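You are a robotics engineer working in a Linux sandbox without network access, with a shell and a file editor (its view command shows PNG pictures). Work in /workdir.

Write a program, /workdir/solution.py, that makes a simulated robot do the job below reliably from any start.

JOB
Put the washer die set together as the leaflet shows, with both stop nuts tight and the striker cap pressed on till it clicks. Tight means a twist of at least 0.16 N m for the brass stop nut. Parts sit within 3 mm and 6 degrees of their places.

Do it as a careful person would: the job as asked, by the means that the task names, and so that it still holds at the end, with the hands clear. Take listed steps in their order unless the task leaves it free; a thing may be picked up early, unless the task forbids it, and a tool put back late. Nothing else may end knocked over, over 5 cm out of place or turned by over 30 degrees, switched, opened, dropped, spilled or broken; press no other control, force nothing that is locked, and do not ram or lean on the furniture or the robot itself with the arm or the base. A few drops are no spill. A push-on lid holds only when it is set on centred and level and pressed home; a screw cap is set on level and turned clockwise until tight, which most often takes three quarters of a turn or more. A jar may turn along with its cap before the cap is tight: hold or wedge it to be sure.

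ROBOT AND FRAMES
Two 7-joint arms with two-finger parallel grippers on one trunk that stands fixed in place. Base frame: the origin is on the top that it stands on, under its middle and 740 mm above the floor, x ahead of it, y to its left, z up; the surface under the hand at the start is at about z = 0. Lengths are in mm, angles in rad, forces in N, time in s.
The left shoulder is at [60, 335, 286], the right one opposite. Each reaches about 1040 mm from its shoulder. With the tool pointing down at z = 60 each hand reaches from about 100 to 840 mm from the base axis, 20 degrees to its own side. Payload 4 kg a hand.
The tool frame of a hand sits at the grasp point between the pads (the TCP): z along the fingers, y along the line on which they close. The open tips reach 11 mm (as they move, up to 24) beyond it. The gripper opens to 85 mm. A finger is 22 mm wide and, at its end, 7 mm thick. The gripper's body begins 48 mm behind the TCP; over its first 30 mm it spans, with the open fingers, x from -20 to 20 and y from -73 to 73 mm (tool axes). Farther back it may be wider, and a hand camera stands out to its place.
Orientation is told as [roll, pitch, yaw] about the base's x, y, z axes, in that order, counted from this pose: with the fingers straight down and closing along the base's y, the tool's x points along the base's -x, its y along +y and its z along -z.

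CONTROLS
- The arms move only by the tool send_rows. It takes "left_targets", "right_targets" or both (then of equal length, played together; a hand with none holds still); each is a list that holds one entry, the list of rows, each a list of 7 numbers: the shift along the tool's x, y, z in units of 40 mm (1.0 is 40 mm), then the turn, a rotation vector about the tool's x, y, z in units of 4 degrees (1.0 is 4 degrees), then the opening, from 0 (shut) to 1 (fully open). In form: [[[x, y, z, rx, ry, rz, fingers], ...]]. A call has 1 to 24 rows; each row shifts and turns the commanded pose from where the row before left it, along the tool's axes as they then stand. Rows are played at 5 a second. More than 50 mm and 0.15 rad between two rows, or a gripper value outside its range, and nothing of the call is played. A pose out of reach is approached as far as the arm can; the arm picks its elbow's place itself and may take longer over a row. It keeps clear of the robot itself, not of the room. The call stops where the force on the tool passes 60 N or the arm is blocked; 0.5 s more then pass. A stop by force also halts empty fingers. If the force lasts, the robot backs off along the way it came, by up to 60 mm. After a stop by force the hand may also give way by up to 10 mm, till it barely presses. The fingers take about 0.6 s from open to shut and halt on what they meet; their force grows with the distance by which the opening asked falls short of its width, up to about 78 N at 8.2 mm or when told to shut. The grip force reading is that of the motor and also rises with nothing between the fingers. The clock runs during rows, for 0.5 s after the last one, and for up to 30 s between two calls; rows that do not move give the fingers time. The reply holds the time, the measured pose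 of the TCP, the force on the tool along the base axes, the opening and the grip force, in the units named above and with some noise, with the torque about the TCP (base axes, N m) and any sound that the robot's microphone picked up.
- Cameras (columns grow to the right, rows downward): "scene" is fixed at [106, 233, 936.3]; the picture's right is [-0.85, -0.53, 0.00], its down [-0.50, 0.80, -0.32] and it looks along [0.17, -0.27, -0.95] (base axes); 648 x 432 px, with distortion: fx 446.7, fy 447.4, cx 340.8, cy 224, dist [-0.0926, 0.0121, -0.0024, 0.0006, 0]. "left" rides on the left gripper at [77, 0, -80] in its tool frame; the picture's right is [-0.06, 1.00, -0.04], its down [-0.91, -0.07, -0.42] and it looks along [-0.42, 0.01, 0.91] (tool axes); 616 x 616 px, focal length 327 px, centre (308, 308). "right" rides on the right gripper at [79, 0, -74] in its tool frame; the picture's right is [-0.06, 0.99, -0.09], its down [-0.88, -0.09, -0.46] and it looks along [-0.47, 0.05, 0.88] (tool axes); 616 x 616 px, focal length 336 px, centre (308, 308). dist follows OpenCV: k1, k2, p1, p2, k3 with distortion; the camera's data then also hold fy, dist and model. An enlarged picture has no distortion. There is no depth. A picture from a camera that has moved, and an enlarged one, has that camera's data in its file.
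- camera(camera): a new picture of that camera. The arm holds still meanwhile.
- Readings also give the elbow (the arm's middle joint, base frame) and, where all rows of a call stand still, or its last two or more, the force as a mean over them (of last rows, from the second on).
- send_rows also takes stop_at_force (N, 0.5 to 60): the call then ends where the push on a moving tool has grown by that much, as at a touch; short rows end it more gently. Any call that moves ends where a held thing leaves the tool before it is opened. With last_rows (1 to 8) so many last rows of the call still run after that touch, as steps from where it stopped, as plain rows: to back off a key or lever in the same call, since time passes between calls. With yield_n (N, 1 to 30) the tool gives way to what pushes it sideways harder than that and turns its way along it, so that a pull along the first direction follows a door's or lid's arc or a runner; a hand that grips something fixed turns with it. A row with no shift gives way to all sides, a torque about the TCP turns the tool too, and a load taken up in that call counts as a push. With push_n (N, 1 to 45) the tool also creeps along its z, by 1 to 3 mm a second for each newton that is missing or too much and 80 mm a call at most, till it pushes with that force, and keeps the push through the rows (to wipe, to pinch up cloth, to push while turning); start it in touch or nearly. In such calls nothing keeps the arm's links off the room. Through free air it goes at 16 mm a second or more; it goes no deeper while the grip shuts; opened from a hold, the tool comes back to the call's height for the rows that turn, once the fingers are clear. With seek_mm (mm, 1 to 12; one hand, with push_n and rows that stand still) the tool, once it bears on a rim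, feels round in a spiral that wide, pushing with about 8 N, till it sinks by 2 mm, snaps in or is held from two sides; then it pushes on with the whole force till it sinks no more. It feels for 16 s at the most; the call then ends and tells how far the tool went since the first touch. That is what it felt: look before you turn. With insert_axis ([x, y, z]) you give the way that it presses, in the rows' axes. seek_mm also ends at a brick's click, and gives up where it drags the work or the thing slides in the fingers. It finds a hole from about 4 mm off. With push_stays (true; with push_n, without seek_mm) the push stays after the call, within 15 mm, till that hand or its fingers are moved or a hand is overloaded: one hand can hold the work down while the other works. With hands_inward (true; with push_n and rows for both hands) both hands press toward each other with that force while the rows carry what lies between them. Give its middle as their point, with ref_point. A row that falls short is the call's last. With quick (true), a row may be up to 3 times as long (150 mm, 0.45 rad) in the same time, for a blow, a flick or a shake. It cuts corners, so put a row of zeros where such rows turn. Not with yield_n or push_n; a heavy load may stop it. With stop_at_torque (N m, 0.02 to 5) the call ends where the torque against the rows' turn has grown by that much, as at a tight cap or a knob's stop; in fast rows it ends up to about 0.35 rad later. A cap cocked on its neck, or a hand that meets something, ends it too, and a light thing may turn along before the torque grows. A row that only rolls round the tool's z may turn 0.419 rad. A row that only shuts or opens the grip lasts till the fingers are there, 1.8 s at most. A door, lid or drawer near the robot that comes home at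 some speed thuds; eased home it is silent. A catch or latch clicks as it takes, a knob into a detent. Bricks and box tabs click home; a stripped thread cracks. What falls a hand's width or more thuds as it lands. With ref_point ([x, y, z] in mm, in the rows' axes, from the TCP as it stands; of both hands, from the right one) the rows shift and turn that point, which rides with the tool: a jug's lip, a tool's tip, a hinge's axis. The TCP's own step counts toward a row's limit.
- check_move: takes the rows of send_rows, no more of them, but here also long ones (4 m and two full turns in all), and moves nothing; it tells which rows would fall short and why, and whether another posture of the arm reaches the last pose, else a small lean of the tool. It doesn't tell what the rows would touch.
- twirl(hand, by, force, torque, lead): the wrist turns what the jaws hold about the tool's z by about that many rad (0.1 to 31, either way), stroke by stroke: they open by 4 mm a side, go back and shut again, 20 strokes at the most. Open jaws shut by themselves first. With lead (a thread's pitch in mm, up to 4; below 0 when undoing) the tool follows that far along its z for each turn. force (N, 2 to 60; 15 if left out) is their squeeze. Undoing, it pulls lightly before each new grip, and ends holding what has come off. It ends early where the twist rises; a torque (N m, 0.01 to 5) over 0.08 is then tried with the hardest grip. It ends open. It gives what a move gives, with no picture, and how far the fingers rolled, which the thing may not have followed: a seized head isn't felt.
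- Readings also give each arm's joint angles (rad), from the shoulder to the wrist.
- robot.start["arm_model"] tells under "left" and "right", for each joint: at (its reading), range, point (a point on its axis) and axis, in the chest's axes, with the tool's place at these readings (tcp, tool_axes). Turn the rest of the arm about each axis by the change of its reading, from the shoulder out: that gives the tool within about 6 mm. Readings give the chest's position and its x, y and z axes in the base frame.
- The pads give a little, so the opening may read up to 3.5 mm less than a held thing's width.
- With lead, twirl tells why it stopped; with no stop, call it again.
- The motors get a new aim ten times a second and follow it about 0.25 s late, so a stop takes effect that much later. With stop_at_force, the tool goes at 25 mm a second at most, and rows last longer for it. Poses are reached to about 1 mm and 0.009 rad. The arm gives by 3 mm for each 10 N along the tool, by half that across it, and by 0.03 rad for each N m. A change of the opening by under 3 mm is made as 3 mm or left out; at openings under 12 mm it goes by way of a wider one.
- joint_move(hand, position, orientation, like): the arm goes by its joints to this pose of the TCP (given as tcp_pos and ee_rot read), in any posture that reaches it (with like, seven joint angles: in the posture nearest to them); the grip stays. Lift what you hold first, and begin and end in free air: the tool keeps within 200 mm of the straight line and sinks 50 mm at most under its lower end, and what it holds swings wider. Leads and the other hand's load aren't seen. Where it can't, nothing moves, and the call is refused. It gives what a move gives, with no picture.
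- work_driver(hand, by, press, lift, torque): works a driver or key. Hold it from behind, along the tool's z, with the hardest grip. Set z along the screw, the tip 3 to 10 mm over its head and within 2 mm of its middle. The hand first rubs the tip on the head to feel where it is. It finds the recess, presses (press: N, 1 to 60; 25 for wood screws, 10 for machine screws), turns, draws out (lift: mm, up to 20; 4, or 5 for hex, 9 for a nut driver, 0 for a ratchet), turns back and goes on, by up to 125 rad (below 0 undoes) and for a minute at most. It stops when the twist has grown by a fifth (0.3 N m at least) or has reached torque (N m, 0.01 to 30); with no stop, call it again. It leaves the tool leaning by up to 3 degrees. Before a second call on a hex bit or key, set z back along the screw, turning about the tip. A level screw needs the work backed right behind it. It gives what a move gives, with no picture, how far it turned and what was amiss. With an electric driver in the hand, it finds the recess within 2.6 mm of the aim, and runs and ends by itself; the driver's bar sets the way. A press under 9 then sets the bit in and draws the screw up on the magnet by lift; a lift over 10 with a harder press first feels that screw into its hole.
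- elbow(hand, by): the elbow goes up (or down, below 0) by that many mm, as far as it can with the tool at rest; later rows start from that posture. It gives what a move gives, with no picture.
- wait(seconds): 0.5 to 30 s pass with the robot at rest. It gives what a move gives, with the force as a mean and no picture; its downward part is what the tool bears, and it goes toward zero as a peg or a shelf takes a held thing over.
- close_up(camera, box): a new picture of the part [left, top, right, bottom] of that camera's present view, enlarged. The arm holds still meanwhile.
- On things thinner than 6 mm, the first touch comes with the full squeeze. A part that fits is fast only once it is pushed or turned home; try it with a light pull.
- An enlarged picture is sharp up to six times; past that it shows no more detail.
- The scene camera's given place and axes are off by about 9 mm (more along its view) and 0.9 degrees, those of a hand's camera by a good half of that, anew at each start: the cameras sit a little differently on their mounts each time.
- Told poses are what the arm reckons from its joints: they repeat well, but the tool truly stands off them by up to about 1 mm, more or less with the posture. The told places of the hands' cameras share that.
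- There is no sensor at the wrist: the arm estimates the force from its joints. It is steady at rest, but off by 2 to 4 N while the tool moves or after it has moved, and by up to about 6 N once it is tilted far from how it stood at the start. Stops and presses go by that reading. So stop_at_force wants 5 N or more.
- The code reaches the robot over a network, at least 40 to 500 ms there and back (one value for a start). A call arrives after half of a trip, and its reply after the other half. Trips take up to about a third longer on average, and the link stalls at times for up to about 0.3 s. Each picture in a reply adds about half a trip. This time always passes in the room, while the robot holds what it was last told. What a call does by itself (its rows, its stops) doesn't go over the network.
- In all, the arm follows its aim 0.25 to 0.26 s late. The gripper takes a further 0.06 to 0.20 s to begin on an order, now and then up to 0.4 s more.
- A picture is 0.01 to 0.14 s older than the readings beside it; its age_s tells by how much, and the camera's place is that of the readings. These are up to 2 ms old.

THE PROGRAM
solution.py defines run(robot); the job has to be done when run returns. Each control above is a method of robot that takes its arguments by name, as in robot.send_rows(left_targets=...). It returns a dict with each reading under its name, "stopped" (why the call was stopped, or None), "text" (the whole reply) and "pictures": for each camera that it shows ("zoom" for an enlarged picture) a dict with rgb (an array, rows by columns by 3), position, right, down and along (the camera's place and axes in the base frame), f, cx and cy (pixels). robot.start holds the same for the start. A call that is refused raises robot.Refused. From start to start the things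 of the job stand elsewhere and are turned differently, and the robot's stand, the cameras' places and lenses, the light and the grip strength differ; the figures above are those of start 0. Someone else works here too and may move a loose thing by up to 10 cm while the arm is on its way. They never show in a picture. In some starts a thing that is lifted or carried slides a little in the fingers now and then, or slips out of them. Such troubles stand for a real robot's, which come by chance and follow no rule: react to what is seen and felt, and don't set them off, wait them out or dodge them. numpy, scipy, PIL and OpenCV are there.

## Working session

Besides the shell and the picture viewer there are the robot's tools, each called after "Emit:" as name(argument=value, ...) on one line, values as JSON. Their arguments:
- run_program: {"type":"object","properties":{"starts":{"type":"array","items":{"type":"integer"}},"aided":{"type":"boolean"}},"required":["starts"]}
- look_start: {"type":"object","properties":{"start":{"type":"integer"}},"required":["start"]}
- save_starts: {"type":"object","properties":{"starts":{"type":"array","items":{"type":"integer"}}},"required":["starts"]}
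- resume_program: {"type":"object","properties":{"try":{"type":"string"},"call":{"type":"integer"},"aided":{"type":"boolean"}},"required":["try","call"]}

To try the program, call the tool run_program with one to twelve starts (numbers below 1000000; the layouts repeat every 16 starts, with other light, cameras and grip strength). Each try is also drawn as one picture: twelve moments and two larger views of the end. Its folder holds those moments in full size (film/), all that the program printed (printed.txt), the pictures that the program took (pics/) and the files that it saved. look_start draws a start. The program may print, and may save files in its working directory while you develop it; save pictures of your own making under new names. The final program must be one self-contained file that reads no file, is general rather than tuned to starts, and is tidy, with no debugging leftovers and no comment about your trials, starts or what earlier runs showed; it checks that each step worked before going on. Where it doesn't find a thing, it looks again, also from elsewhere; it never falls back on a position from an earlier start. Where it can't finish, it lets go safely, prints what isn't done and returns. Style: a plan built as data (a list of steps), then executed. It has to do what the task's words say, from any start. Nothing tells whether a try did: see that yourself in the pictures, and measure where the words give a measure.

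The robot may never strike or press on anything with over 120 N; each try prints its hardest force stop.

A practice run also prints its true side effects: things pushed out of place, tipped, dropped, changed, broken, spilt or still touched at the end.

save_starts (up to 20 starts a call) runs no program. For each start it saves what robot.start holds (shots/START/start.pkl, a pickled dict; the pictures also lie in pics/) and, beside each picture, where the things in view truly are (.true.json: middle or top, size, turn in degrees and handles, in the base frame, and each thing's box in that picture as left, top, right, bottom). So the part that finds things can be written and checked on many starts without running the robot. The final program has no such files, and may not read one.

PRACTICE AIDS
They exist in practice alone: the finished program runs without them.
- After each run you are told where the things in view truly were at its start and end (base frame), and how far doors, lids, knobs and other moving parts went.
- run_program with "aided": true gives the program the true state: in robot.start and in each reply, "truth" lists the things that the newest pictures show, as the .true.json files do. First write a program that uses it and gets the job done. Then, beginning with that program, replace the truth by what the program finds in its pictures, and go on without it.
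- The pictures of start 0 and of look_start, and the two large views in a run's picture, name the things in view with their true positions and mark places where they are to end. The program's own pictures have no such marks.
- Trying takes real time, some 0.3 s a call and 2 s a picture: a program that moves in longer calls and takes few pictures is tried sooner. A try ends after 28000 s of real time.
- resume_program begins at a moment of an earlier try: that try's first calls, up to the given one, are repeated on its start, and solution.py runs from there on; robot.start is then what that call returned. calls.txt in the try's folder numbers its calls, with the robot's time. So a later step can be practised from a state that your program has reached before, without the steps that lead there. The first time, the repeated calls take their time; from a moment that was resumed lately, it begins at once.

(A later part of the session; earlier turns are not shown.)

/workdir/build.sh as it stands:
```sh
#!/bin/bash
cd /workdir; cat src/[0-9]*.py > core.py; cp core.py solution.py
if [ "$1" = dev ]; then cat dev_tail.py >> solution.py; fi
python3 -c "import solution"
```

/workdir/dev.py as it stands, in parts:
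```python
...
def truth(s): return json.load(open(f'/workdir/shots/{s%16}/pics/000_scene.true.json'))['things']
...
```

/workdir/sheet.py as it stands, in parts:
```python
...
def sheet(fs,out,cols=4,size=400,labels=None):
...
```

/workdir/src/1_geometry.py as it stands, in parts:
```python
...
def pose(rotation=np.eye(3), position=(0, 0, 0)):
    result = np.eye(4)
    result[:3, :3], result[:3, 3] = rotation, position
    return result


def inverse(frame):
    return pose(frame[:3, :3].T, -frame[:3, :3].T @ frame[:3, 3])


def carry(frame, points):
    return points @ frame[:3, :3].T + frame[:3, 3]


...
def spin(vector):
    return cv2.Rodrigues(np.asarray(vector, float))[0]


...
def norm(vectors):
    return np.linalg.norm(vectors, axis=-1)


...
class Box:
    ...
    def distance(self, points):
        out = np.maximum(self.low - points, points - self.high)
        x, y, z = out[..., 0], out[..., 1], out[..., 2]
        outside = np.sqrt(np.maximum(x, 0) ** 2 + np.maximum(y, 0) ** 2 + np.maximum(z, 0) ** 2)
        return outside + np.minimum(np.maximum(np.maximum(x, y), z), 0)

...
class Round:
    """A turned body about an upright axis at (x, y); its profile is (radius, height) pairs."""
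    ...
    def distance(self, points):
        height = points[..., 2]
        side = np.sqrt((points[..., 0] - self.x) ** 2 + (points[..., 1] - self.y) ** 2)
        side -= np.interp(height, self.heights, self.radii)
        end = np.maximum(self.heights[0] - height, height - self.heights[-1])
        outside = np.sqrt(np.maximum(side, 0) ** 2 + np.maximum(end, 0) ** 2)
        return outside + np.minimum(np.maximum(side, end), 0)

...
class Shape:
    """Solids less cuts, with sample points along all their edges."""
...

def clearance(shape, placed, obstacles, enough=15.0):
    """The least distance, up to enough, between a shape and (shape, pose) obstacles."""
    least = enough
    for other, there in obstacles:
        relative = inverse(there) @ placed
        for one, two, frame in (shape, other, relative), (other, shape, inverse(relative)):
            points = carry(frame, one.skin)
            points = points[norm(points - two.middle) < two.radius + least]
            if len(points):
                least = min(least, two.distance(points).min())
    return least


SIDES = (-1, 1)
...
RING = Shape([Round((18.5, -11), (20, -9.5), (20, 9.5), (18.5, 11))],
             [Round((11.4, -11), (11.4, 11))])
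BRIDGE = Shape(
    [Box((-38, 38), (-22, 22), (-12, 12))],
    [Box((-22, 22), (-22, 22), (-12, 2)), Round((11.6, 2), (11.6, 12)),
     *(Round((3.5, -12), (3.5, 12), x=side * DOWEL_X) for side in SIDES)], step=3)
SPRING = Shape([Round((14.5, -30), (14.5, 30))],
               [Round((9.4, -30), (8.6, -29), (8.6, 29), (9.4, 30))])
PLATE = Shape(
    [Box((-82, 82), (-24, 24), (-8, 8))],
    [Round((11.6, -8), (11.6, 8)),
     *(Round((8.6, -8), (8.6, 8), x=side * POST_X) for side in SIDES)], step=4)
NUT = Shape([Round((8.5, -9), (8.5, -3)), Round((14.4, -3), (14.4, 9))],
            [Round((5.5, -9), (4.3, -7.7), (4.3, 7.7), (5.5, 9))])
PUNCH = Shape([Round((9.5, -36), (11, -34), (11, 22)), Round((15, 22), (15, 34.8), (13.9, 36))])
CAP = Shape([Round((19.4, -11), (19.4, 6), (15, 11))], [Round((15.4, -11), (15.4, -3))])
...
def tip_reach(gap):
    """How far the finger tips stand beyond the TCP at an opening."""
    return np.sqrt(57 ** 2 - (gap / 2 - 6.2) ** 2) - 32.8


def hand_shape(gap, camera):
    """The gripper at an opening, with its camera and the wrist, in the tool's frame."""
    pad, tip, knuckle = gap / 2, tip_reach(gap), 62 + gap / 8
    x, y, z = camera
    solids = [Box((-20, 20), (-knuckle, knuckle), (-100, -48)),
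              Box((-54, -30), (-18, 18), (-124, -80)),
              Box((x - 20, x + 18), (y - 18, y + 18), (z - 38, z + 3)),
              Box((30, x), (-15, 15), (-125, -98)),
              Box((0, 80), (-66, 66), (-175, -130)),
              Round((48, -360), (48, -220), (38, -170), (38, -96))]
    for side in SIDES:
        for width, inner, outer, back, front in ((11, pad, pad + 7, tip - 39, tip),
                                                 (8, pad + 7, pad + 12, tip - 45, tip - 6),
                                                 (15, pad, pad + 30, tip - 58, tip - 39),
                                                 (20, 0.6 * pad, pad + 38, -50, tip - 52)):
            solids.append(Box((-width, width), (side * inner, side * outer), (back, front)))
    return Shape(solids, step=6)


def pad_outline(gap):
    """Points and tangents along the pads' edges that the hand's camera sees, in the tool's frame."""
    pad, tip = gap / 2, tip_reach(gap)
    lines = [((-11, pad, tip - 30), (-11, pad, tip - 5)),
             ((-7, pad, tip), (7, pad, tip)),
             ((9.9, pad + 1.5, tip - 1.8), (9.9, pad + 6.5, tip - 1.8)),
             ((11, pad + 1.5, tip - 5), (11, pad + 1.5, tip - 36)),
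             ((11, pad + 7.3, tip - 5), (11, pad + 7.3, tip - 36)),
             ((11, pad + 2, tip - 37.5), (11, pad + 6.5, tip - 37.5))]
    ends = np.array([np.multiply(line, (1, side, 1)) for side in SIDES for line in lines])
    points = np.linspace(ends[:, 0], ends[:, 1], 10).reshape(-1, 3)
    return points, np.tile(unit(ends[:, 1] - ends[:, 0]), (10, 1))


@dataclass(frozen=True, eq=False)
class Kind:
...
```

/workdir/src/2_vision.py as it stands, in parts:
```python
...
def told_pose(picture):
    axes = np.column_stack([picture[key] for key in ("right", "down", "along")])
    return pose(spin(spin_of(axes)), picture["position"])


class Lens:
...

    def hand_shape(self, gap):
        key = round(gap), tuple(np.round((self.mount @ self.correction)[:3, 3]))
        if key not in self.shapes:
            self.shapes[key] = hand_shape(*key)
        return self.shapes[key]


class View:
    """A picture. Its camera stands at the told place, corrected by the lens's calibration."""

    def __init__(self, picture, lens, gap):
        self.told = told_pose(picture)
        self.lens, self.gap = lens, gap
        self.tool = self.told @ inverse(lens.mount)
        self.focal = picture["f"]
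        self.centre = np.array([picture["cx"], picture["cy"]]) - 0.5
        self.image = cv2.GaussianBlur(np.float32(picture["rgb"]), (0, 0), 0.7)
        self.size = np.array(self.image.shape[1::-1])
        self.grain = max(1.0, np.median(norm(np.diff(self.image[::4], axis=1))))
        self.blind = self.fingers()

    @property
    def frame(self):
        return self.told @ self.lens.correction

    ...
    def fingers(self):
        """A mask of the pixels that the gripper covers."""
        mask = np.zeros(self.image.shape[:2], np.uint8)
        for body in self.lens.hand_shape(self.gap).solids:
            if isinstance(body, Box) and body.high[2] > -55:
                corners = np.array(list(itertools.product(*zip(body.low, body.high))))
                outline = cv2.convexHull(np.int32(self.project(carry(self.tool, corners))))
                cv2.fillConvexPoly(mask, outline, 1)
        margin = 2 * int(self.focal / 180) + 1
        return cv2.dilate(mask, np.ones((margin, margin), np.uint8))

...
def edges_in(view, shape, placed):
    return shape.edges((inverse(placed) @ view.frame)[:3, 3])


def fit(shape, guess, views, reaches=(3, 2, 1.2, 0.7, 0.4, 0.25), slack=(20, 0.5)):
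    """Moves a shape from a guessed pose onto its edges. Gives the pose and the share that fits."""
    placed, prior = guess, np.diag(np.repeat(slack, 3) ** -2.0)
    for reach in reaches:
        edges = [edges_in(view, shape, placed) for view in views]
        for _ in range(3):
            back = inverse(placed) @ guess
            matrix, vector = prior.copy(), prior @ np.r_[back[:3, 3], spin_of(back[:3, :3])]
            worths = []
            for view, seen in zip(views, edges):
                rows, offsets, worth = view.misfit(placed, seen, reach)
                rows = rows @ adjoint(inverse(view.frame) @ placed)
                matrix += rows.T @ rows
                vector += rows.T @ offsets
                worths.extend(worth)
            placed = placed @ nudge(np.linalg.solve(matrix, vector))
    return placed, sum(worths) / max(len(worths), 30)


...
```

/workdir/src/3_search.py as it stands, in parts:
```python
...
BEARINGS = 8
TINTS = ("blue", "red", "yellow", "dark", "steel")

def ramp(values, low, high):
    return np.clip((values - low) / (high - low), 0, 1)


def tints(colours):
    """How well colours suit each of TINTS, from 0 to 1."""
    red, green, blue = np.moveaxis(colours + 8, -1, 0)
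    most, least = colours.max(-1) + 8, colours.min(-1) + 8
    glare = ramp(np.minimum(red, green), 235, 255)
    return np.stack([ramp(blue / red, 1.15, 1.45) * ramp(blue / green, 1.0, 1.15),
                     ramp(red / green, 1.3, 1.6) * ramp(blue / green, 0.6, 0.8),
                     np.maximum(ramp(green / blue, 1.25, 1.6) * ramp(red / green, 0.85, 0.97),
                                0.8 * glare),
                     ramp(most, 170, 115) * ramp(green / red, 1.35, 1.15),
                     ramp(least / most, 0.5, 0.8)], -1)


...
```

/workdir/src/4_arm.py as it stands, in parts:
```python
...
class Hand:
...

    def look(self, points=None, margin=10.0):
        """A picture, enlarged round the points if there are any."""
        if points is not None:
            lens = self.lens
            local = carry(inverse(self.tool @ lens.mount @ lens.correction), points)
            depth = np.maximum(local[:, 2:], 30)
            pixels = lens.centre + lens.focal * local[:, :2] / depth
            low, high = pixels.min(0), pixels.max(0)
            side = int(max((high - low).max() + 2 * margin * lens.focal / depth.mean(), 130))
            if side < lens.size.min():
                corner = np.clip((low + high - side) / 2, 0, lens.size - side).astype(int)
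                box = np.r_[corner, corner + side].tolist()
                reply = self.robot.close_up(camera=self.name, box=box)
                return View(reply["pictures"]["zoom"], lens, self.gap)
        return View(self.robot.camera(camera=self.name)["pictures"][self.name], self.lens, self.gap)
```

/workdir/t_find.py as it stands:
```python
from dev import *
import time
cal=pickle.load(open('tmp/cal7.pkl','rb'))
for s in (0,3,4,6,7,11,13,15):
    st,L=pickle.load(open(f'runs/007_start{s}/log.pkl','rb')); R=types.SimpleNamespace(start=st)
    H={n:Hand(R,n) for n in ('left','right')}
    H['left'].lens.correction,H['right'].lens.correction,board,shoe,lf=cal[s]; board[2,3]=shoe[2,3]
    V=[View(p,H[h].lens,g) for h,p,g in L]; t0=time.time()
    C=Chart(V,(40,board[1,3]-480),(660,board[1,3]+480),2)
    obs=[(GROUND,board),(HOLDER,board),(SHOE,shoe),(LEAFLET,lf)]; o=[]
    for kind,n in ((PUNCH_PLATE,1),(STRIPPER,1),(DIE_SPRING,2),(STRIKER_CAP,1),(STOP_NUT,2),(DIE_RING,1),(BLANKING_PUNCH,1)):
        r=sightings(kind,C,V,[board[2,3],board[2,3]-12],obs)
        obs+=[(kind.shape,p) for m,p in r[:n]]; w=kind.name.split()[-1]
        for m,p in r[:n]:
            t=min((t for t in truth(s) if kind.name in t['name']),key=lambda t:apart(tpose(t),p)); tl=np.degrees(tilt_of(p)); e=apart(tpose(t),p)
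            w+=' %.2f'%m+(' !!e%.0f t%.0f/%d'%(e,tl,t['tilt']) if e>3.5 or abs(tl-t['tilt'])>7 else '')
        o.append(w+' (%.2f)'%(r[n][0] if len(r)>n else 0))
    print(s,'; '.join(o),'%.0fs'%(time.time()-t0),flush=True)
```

```bash
cd /workdir && python3 -c "
import sheet
sheet.sheet([f'shots/{s}/pics/000_scene.png' for s in (0,4,6,11,13,9)],'tmp/six.png',3,640,None)" 2>&1 | tail -3; cat sheet.py; ls tmp | head -50
```

```text
import cv2,glob,numpy as np,sys
def sheet(fs,out,cols=4,size=400,labels=None):
    ims=[]
    for i,f in enumerate(fs):
        im=cv2.imread(f) if isinstance(f,str) else f
        s=size/max(im.shape[:2]); im=cv2.resize(im,None,fx=s,fy=s,interpolation=cv2.INTER_AREA)
        o=np.zeros((size,size,3),np.uint8); o[:im.shape[0],:im.shape[1]]=im[:size,:size]
        lab=labels[i] if labels else (f.split('/')[-1][:-4] if isinstance(f,str) else str(i))
        cv2.putText(o,lab,(4,16),0,0.5,(0,0,0),3);cv2.putText(o,lab,(4,16),0,0.5,(0,255,255),1); ims.append(o)
    while len(ims)%cols: ims.append(ims[0]*0)
    cv2.imwrite(out,np.vstack([np.hstack(ims[i:i+cols]) for i in range(0,len(ims),cols)]))
if __name__=='__main__':
    sheet(sys.argv[4:],sys.argv[1],int(sys.argv[2]),int(sys.argv[3]))
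a.png
b.png
cal.pkl
cal7.pkl
scenes0.png
scenes1.png
six.png
```

View /workdir/start0/pics/000_scene.png

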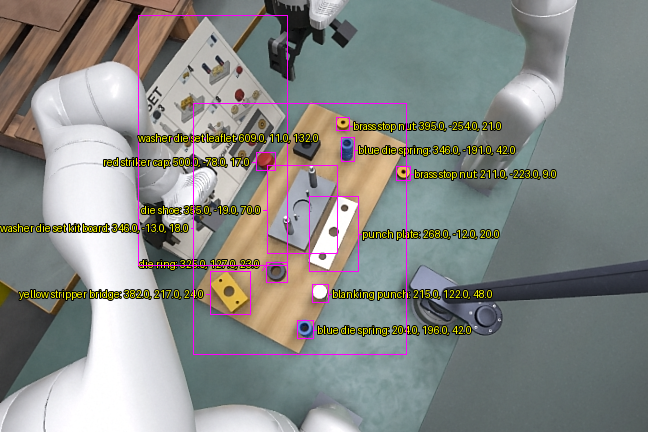

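```bash
cd /workdir && python3 -c "
import sheet,pickle
ims=[];lab=[]
for s in (4,6,11,13):
    st,L=pickle.load(open(f'runs/007_start{s}/log.pkl','rb'))
    for i in (0,2):
        ims.append(L[i][1]['rgb'][:,:,::-1].copy()); lab.append(f'{s} {L[i][0]}')
sheet.sheet(ims,'tmp/a.png',4,480,lab)"
python3 -c "
from dev import *
for s in range(16):
    print(s,' '.join('%s(%d,%d,%d|%d)'%(t['name'].split()[-1][:3],*t['centre'],t['tilt']) for t in truth(s)))
"
```

```text
0 sho(355,-19,70|0) rin(325,127,23|0) bri(382,217,24|0) spr(204,196,42|0) spr(346,-191,42|0) pla(268,-12,20|0) pun(215,122,48|0) cap(500,-78,17|21) nut(395,-254,21|0) nut(211,-223,9|0) lea(609,11,132|0) boa(346,-13,18|0)
1 sho(372,47,67|0) rin(421,182,20|0) bri(344,262,21|0) spr(280,132,39|0) spr(450,4,39|0) pla(230,5,17|0) pun(265,229,45|0) cap(452,57,20|0) nut(345,-205,18|0) nut(209,-199,8|18) lea(592,93,129|0) boa(329,50,15|0)
2 sho(358,24,68|0) rin(414,186,21|0) bri(297,203,22|0) spr(213,-123,40|0) spr(306,284,40|0) pla(234,37,18|0) pun(470,-152,46|0) cap(391,-208,21|0) nut(330,-237,19|0) nut(177,-222,7|0) lea(590,43,131|0) boa(323,20,16|0)
3 sho(435,71,69|0) rin(439,257,22|0) bri(360,284,23|0) spr(221,365,29|0) spr(373,351,41|0) pla(245,187,19|0) pun(428,-123,47|0) cap(493,-102,22|0) nut(235,-91,10|17) nut(292,-220,8|0) lea(612,208,132|0) boa(360,93,17|0)
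4 sho(404,30,68|0) rin(461,-162,21|0) bri(322,197,22|0) spr(143,242,12|90) spr(174,346,12|90) pla(266,36,18|0) pun(429,159,46|0) cap(397,248,21|0) nut(337,-168,19|0) nut(266,-186,19|0) lea(608,77,130|0) boa(346,46,16|0)
5 sho(357,14,66|0) rin(424,175,19|0) bri(313,200,20|0) spr(258,253,38|0) spr(223,164,38|0) pla(259,-137,16|0) pun(466,-67,44|0) cap(375,-183,19|0) nut(447,-231,17|0) nut(298,-276,5|0) lea(593,92,129|0) boa(349,14,14|0)
6 sho(361,64,65|0) rin(477,-98,18|0) bri(368,268,19|0) spr(292,172,37|0) spr(145,221,10|90) pla(222,302,13|23) pun(368,-105,43|0) cap(418,188,18|0) nut(260,-133,16|0) nut(219,-222,6|18) lea(599,65,128|0) boa(335,38,13|0)
7 sho(378,58,67|0) rin(425,212,20|0) bri(316,213,21|0) spr(313,302,39|0) spr(374,-83,39|0) pla(240,28,17|0) pun(233,183,45|0) cap(410,-157,20|0) nut(231,106,18|0) nut(226,-167,9|46) lea(596,86,129|0) boa(353,51,15|0)
8 sho(425,13,63|0) rin(445,151,16|0) bri(368,249,17|0) spr(363,-143,35|0) spr(234,207,35|0) pla(249,63,13|0) pun(459,238,41|0) cap(426,-189,16|0) nut(417,-240,14|0) nut(271,-201,14|0) lea(607,9,125|0) boa(354,23,11|0)
9 sho(364,-33,60|0) rin(387,151,13|0) bri(312,154,14|0) spr(318,301,4|90) spr(419,-240,32|0) pla(212,-49,10|0) pun(281,95,38|0) cap(334,-159,13|0) nut(206,-162,11|0) nut(219,-276,11|0) lea(573,-21,123|0) boa(324,-22,8|0)
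10 sho(412,-9,65|0) rin(443,187,18|0) bri(297,144,19|0) spr(310,244,37|0) spr(283,-75,37|0) pla(264,33,15|0) pun(457,-182,43|0) cap(365,-203,18|0) nut(319,-101,16|0) nut(181,-228,4|0) lea(601,5,127|0) boa(336,-3,13|0)
11 sho(394,-65,62|0) rin(440,-265,15|0) bri(439,125,16|0) spr(384,262,6|90) spr(306,105,34|0) pla(251,-68,12|0) pun(520,-145,7|82) cap(475,-39,15|0) nut(380,-299,13|0) nut(189,-272,1|0) lea(657,-73,124|0) boa(359,-63,10|0)
12 sho(378,87,67|0) rin(350,-129,20|0) bri(294,282,21|0) spr(210,227,39|0) spr(313,343,39|0) pla(239,109,17|0) pun(363,-66,45|0) cap(429,253,20|0) nut(326,-168,18|0) nut(280,-183,18|0) lea(610,128,130|0) boa(343,86,15|0)
13 sho(359,-19,64|0) rin(385,103,17|0) bri(276,118,18|0) spr(167,132,36|0) spr(109,248,9|90) pla(170,-9,14|0) pun(337,-209,42|0) cap(284,-191,17|0) nut(177,-177,15|0) nut(184,-291,7|46) lea(538,-23,127|0) boa(274,-8,12|0) car(892,-531,138|0)
14 sho(374,13,70|0) rin(434,-253,23|0) bri(420,170,24|0) spr(297,204,42|0) spr(209,-184,42|0) pla(230,-26,20|0) pun(351,-198,48|0) cap(321,133,23|0) nut(298,-175,21|0) nut(192,-297,9|0) lea(582,-24,132|0) boa(327,-53,18|0)
15 sho(352,154,70|0) rin(465,153,23|0) bri(366,329,24|0) spr(280,378,42|0) spr(369,-33,42|0) pla(223,135,20|0) pun(334,9,48|0) cap(488,1,23|0) nut(456,-89,21|0) nut(229,-137,11|17) boa(342,135,18|0) lea(605,165,133|0)
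```

View /workdir/tmp/a.png

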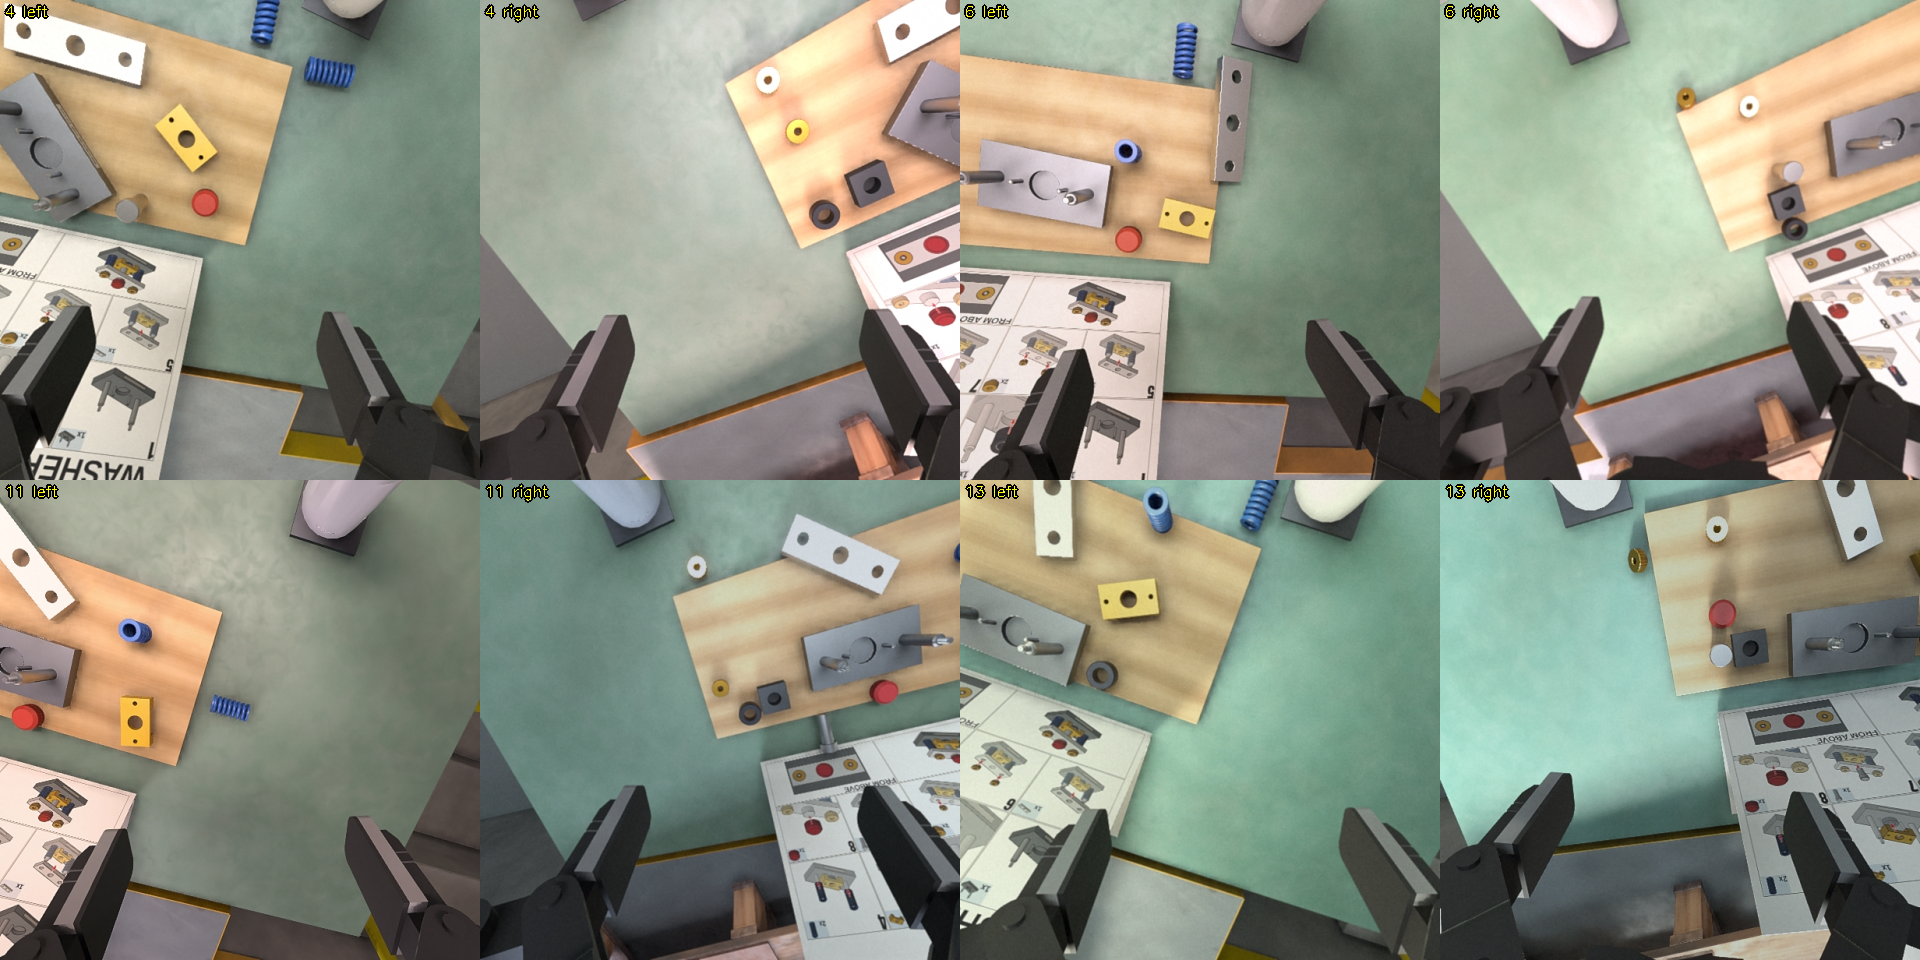

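```bash
cd /workdir && df -h . | tail -1 && python3 - <<'EOF'
import re
p='src/1_geometry.py'; s=open(p).read()

s=s.replace('''def clearance(shape, placed, obstacles, enough=15.0):''','''def unhidden(points, eye, things):
    """Tells which points can be seen from eye, past (shape, pose) things."""
    rays = points[:, None] + (eye - points)[:, None] * np.linspace(0.1, 0.9, 70)[:, None] ** 2
    blocked = np.zeros(rays.shape[:2], bool)
    for shape, placed in things:
        local = carry(inverse(placed), rays)
        near = norm(local - shape.middle) < shape.radius
        blocked[near] |= shape.distance(local[near]) < -0.5
    return ~blocked.any(1)


class Group:
    """(shape, pose) members that are seen as one rigid thing."""

    def __init__(self, members):
        self.members = members
        self.points = np.vstack([carry(placed, shape.points) for shape, placed in members])

    def edges(self, eye):
        found = []
        for index, (shape, placed) in enumerate(self.members):
            points, tangents = shape.edges(carry(inverse(placed), eye))
            points = carry(placed, points)
            seen = unhidden(points, eye, self.members[:index] + self.members[index + 1:])
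            found.append(np.c_[points, tangents @ placed[:3, :3].T][seen])
        return np.hsplit(np.vstack(found), 2)


def clearance(shape, placed, obstacles, enough=15.0):''')

s=s.replace('''        relative = inverse(there) @ placed
        for one, two''','''        relative = inverse(there) @ placed
        if norm(carry(relative, shape.middle) - other.middle) > shape.radius + other.radius + least:
            continue
        for one, two''')

a=s.index('def hand_shape(gap, camera):'); b=s.index('def pad_outline')
s=s[:a]+'''def hand_shapes(gap, camera):
    """The finger ends at an opening, and the rest of the hand up to the wrist, in the tool's frame."""
    pad, tip, knuckle = gap / 2, tip_reach(gap), 62 + gap / 8
    x, y, z = camera

    def pair(width, inner, outer, back, front):
        return [Box((-width, width), (side * inner, side * outer), (back, front)) for side in SIDES]

    ends = pair(11, pad, pad + 7, tip - 39, tip) + pair(8, pad + 7, pad + 12, tip - 45, tip - 6)
    rest = [*pair(15, pad, pad + 30, tip - 58, tip - 39),
            *pair(20, 0.6 * pad, pad + 38, -50, tip - 52),
            Box((-20, 20), (-knuckle, knuckle), (-100, -48)),
            Box((-54, -30), (-18, 18), (-124, -80)),
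            Box((x - 20, x + 18), (y - 18, y + 18), (z - 38, z + 3)),
            Box((30, x), (-15, 15), (-125, -98)),
            Box((0, 80), (-66, 66), (-175, -130)),
            Round((48, -360), (48, -220), (38, -170), (38, -96))]
    return Shape(ends, step=4), Shape(rest, step=8)


'''+s[b:]

a=s.index('@dataclass(frozen=True, eq=False)')
s=s[:a]+'''# Where the pads may bear on a part: its width there, between two heights, and the hand's yaw.
Band = namedtuple("Band", "width low high yaw", defaults=[0.0])


@dataclass(frozen=True, eq=False)
class Kind:
    """A kind of loose part."""
    name: str
    shape: Shape
    tint: str
    bands: list
    round: bool = True
    reversible: bool = False

    def likenesses(self, placed):
        """The poses in which the part looks just as it does in this one."""
        yaws = np.arange(0, 2 * np.pi - 0.01, np.pi / 12 if self.round else np.pi)
        if self.round:
            yaws += np.arctan2(placed[2, 1], placed[2, 0])
        return placed @ [pose(spin(yaw * Z) @ spin(roll * X))
                         for roll in (0, np.pi)[:1 + self.reversible] for yaw in yaws]


DIE_RING = Kind("die ring", RING, "dark", [Band(39.5, -9.5, 9.5)], reversible=True)
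STRIPPER = Kind("stripper bridge", BRIDGE, "yellow", [Band(44, 2, 12), Band(76, -12, 12, np.pi / 2)],
                round=False)
DIE_SPRING = Kind("die spring", SPRING, "blue", [Band(29, -30, 30)], reversible=True)
PUNCH_PLATE = Kind("punch plate", PLATE, "steel", [Band(48, -8, 8)], round=False, reversible=True)
STOP_NUT = Kind("stop nut", NUT, "yellow", [Band(30, -3, 9)])
BLANKING_PUNCH = Kind("blanking punch", PUNCH, "mirror", [Band(30, 22, 35), Band(22, -34, 14)])
STRIKER_CAP = Kind("striker cap", CAP, "red", [Band(39, -11, 6)])
'''
open(p,'w').write(s)

p='src/2_vision.py'; s=open(p).read()
s=s.replace('''    def hand_shape(self, gap):''','''    def hand_shapes(self, gap):''').replace('self.shapes[key] = hand_shape(*key)','self.shapes[key] = hand_shapes(*key)')
s=s.replace('''        for body in self.lens.hand_shape(self.gap).solids:
''','''        ends, rest = self.lens.hand_shapes(self.gap)
        for body in ends.solids + rest.solids:
''')
s=s.replace('''    """A picture. Its camera stands at the told place, corrected by the lens's calibration."""

    def __init__(self, picture, lens, gap):
        self.told = told_pose(picture)
        self.lens, self.gap = lens, gap
''','''    """A picture. Its camera stands at the told place, corrected by the lens's calibration.

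    screens are the (shape, pose) things that may hide what is looked for.
    """

    def __init__(self, picture, lens, gap, screens=()):
        self.told = told_pose(picture)
        self.lens, self.gap, self.screens = lens, gap, screens
''')
s=s.replace('''    return shape.edges((inverse(placed) @ view.frame)[:3, 3])
''','''    eye = view.frame[:3, 3]
    points, tangents = shape.edges(carry(inverse(placed), eye))
    seen = unhidden(carry(placed, points), eye, view.screens) if view.screens else slice(None)
    return points[seen], tangents[seen]
''')
s=s.replace('''    """Moves a shape from a guessed pose onto its edges. Gives the pose and the share that fits."""
    placed, prior = guess, np.diag(np.repeat(slack, 3) ** -2.0)
''','''    """Moves a shape from a guessed pose onto its edges. Gives the pose and the share that fits.

    slack is how far the guess may be off in shift and in turn, or in each of their six parts.
    """
    placed, prior = guess, np.diag(np.repeat(slack, 6 // len(slack)) ** -2.0)
''')
open(p,'w').write(s)

p='src/3_search.py'; s=open(p).read()
s=s.replace('"dark", "steel")','"dark", "steel", "mirror")').replace('''                     ramp(least / most, 0.5, 0.8)], -1)''','''                     ramp(least / most, 0.5, 0.8),
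                     ramp(least / most, 0.3, 0.6)], -1)''')
open(p,'w').write(s)

p='src/4_arm.py'; s=open(p).read()
s=s.replace('def look(self, points=None, margin=10.0):','def look(self, points=None, margin=10.0, screens=()):')
s=s.replace('''View(reply["pictures"]["zoom"], lens, self.gap)
        return View(self.robot.camera(camera=self.name)["pictures"][self.name], self.lens, self.gap)''','''View(reply["pictures"]["zoom"], lens, self.gap, screens)
        reply = self.robot.camera(camera=self.name)
        return View(reply["pictures"][self.name], self.lens, self.gap, screens)''')
open(p,'w').write(s)
EOF
./build.sh && python3 t_find.py; sed -n 1,12p runs/005*/calls.txt | cut -c1-300; grep -h -i -m3 "sound\|microphone" runs/00[2-5]*/printed.txt | head; python3 -c "
import pickle
st,L=pickle.load(open('runs/007_start0/log.pkl','rb')); print([k for k in st])"
```

```text
/dev/vda        252G  1.8G   80G   3% /
0 plate 0.73 (0.42); bridge 0.62 (0.00); spring 0.75 0.70 (0.00); cap 0.56 (0.30); nut 0.70 0.67 (0.15); ring 0.65 (0.27); punch 0.51 (0.22) 18s
3 plate 0.59 (0.36); bridge 0.63 (0.00); spring 0.58 0.51 (0.00); cap 0.61 (0.16); nut 0.51 0.50 (0.29); ring 0.57 (0.36); punch 0.44 (0.18) 19s
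4 plate 0.72 (0.58); bridge 0.69 (0.00); spring 0.45 0.37 (0.00); cap 0.76 (0.23); nut 0.66 0.63 (0.27); ring 0.68 (0.26); punch 0.46 (0.19) 18s
6 plate 0.42 !!e410 t82/23 (0.38); bridge 0.61 (0.11); spring 0.65 0.33 (0.00); cap 0.76 (0.18); nut 0.56 !!e3 t15/0 0.46 (0.17); ring 0.56 (0.33); punch 0.48 (0.20) 18s
7 plate 0.69 (0.34); bridge 0.70 (0.00); spring 0.71 0.63 (0.00); cap 0.73 (0.17); nut 0.54 !!e2 t11/0 0.46 (0.35); ring 0.61 (0.23); punch 0.49 (0.29) 18s
11 plate 0.68 (0.33); bridge 0.54 (0.00); spring 0.66 0.40 (0.00); cap 0.66 (0.20); nut 0.58 0.51 (0.21); ring 0.51 (0.35); punch 0.24 !!e89 t3/82 (0.20) 18s
13 plate 0.71 (0.29); bridge 0.59 (0.10); spring 0.65 0.39 (0.29); cap 0.67 (0.24); nut 0.59 !!e462 t125/46 0.51 (0.44); ring 0.61 (0.31); punch 0.51 (0.45) 17s
15 plate 0.65 (0.30); bridge 0.67 (0.13); spring 0.75 0.72 (0.00); cap 0.72 (0.20); nut 0.65 0.56 (0.36); ring 0.62 (0.39); punch 0.53 (0.25) 18s
1 10.3 s joint_move
2 11.8 s send_rows
3 13.0 s send_rows
4 14.7 s wait
5 16.8 s send_rows
6 18.2 s send_rows
7 20.1 s send_rows
8 21.9 s wait
9 23.6 s send_rows
10 24.6 s send_rows
11 24.9 s close_up
12 25.2 s close_up
['stopped', 'text', 'time_s', 'left_tcp_pos', 'left_ee_rot', 'left_ft_force', 'left_wrist_torque', 'left_finger_gap', 'left_finger_force', 'left_joint angles', 'left_elbow', 'right_tcp_pos', 'right_ee_rot', 'right_ft_force', 'right_wrist_torque', 'right_finger_gap', 'right_finger_force', 'right_joint angles', 'right_elbow', 'chest position', 'chest axes', 'pictures', 'arm_model']
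```

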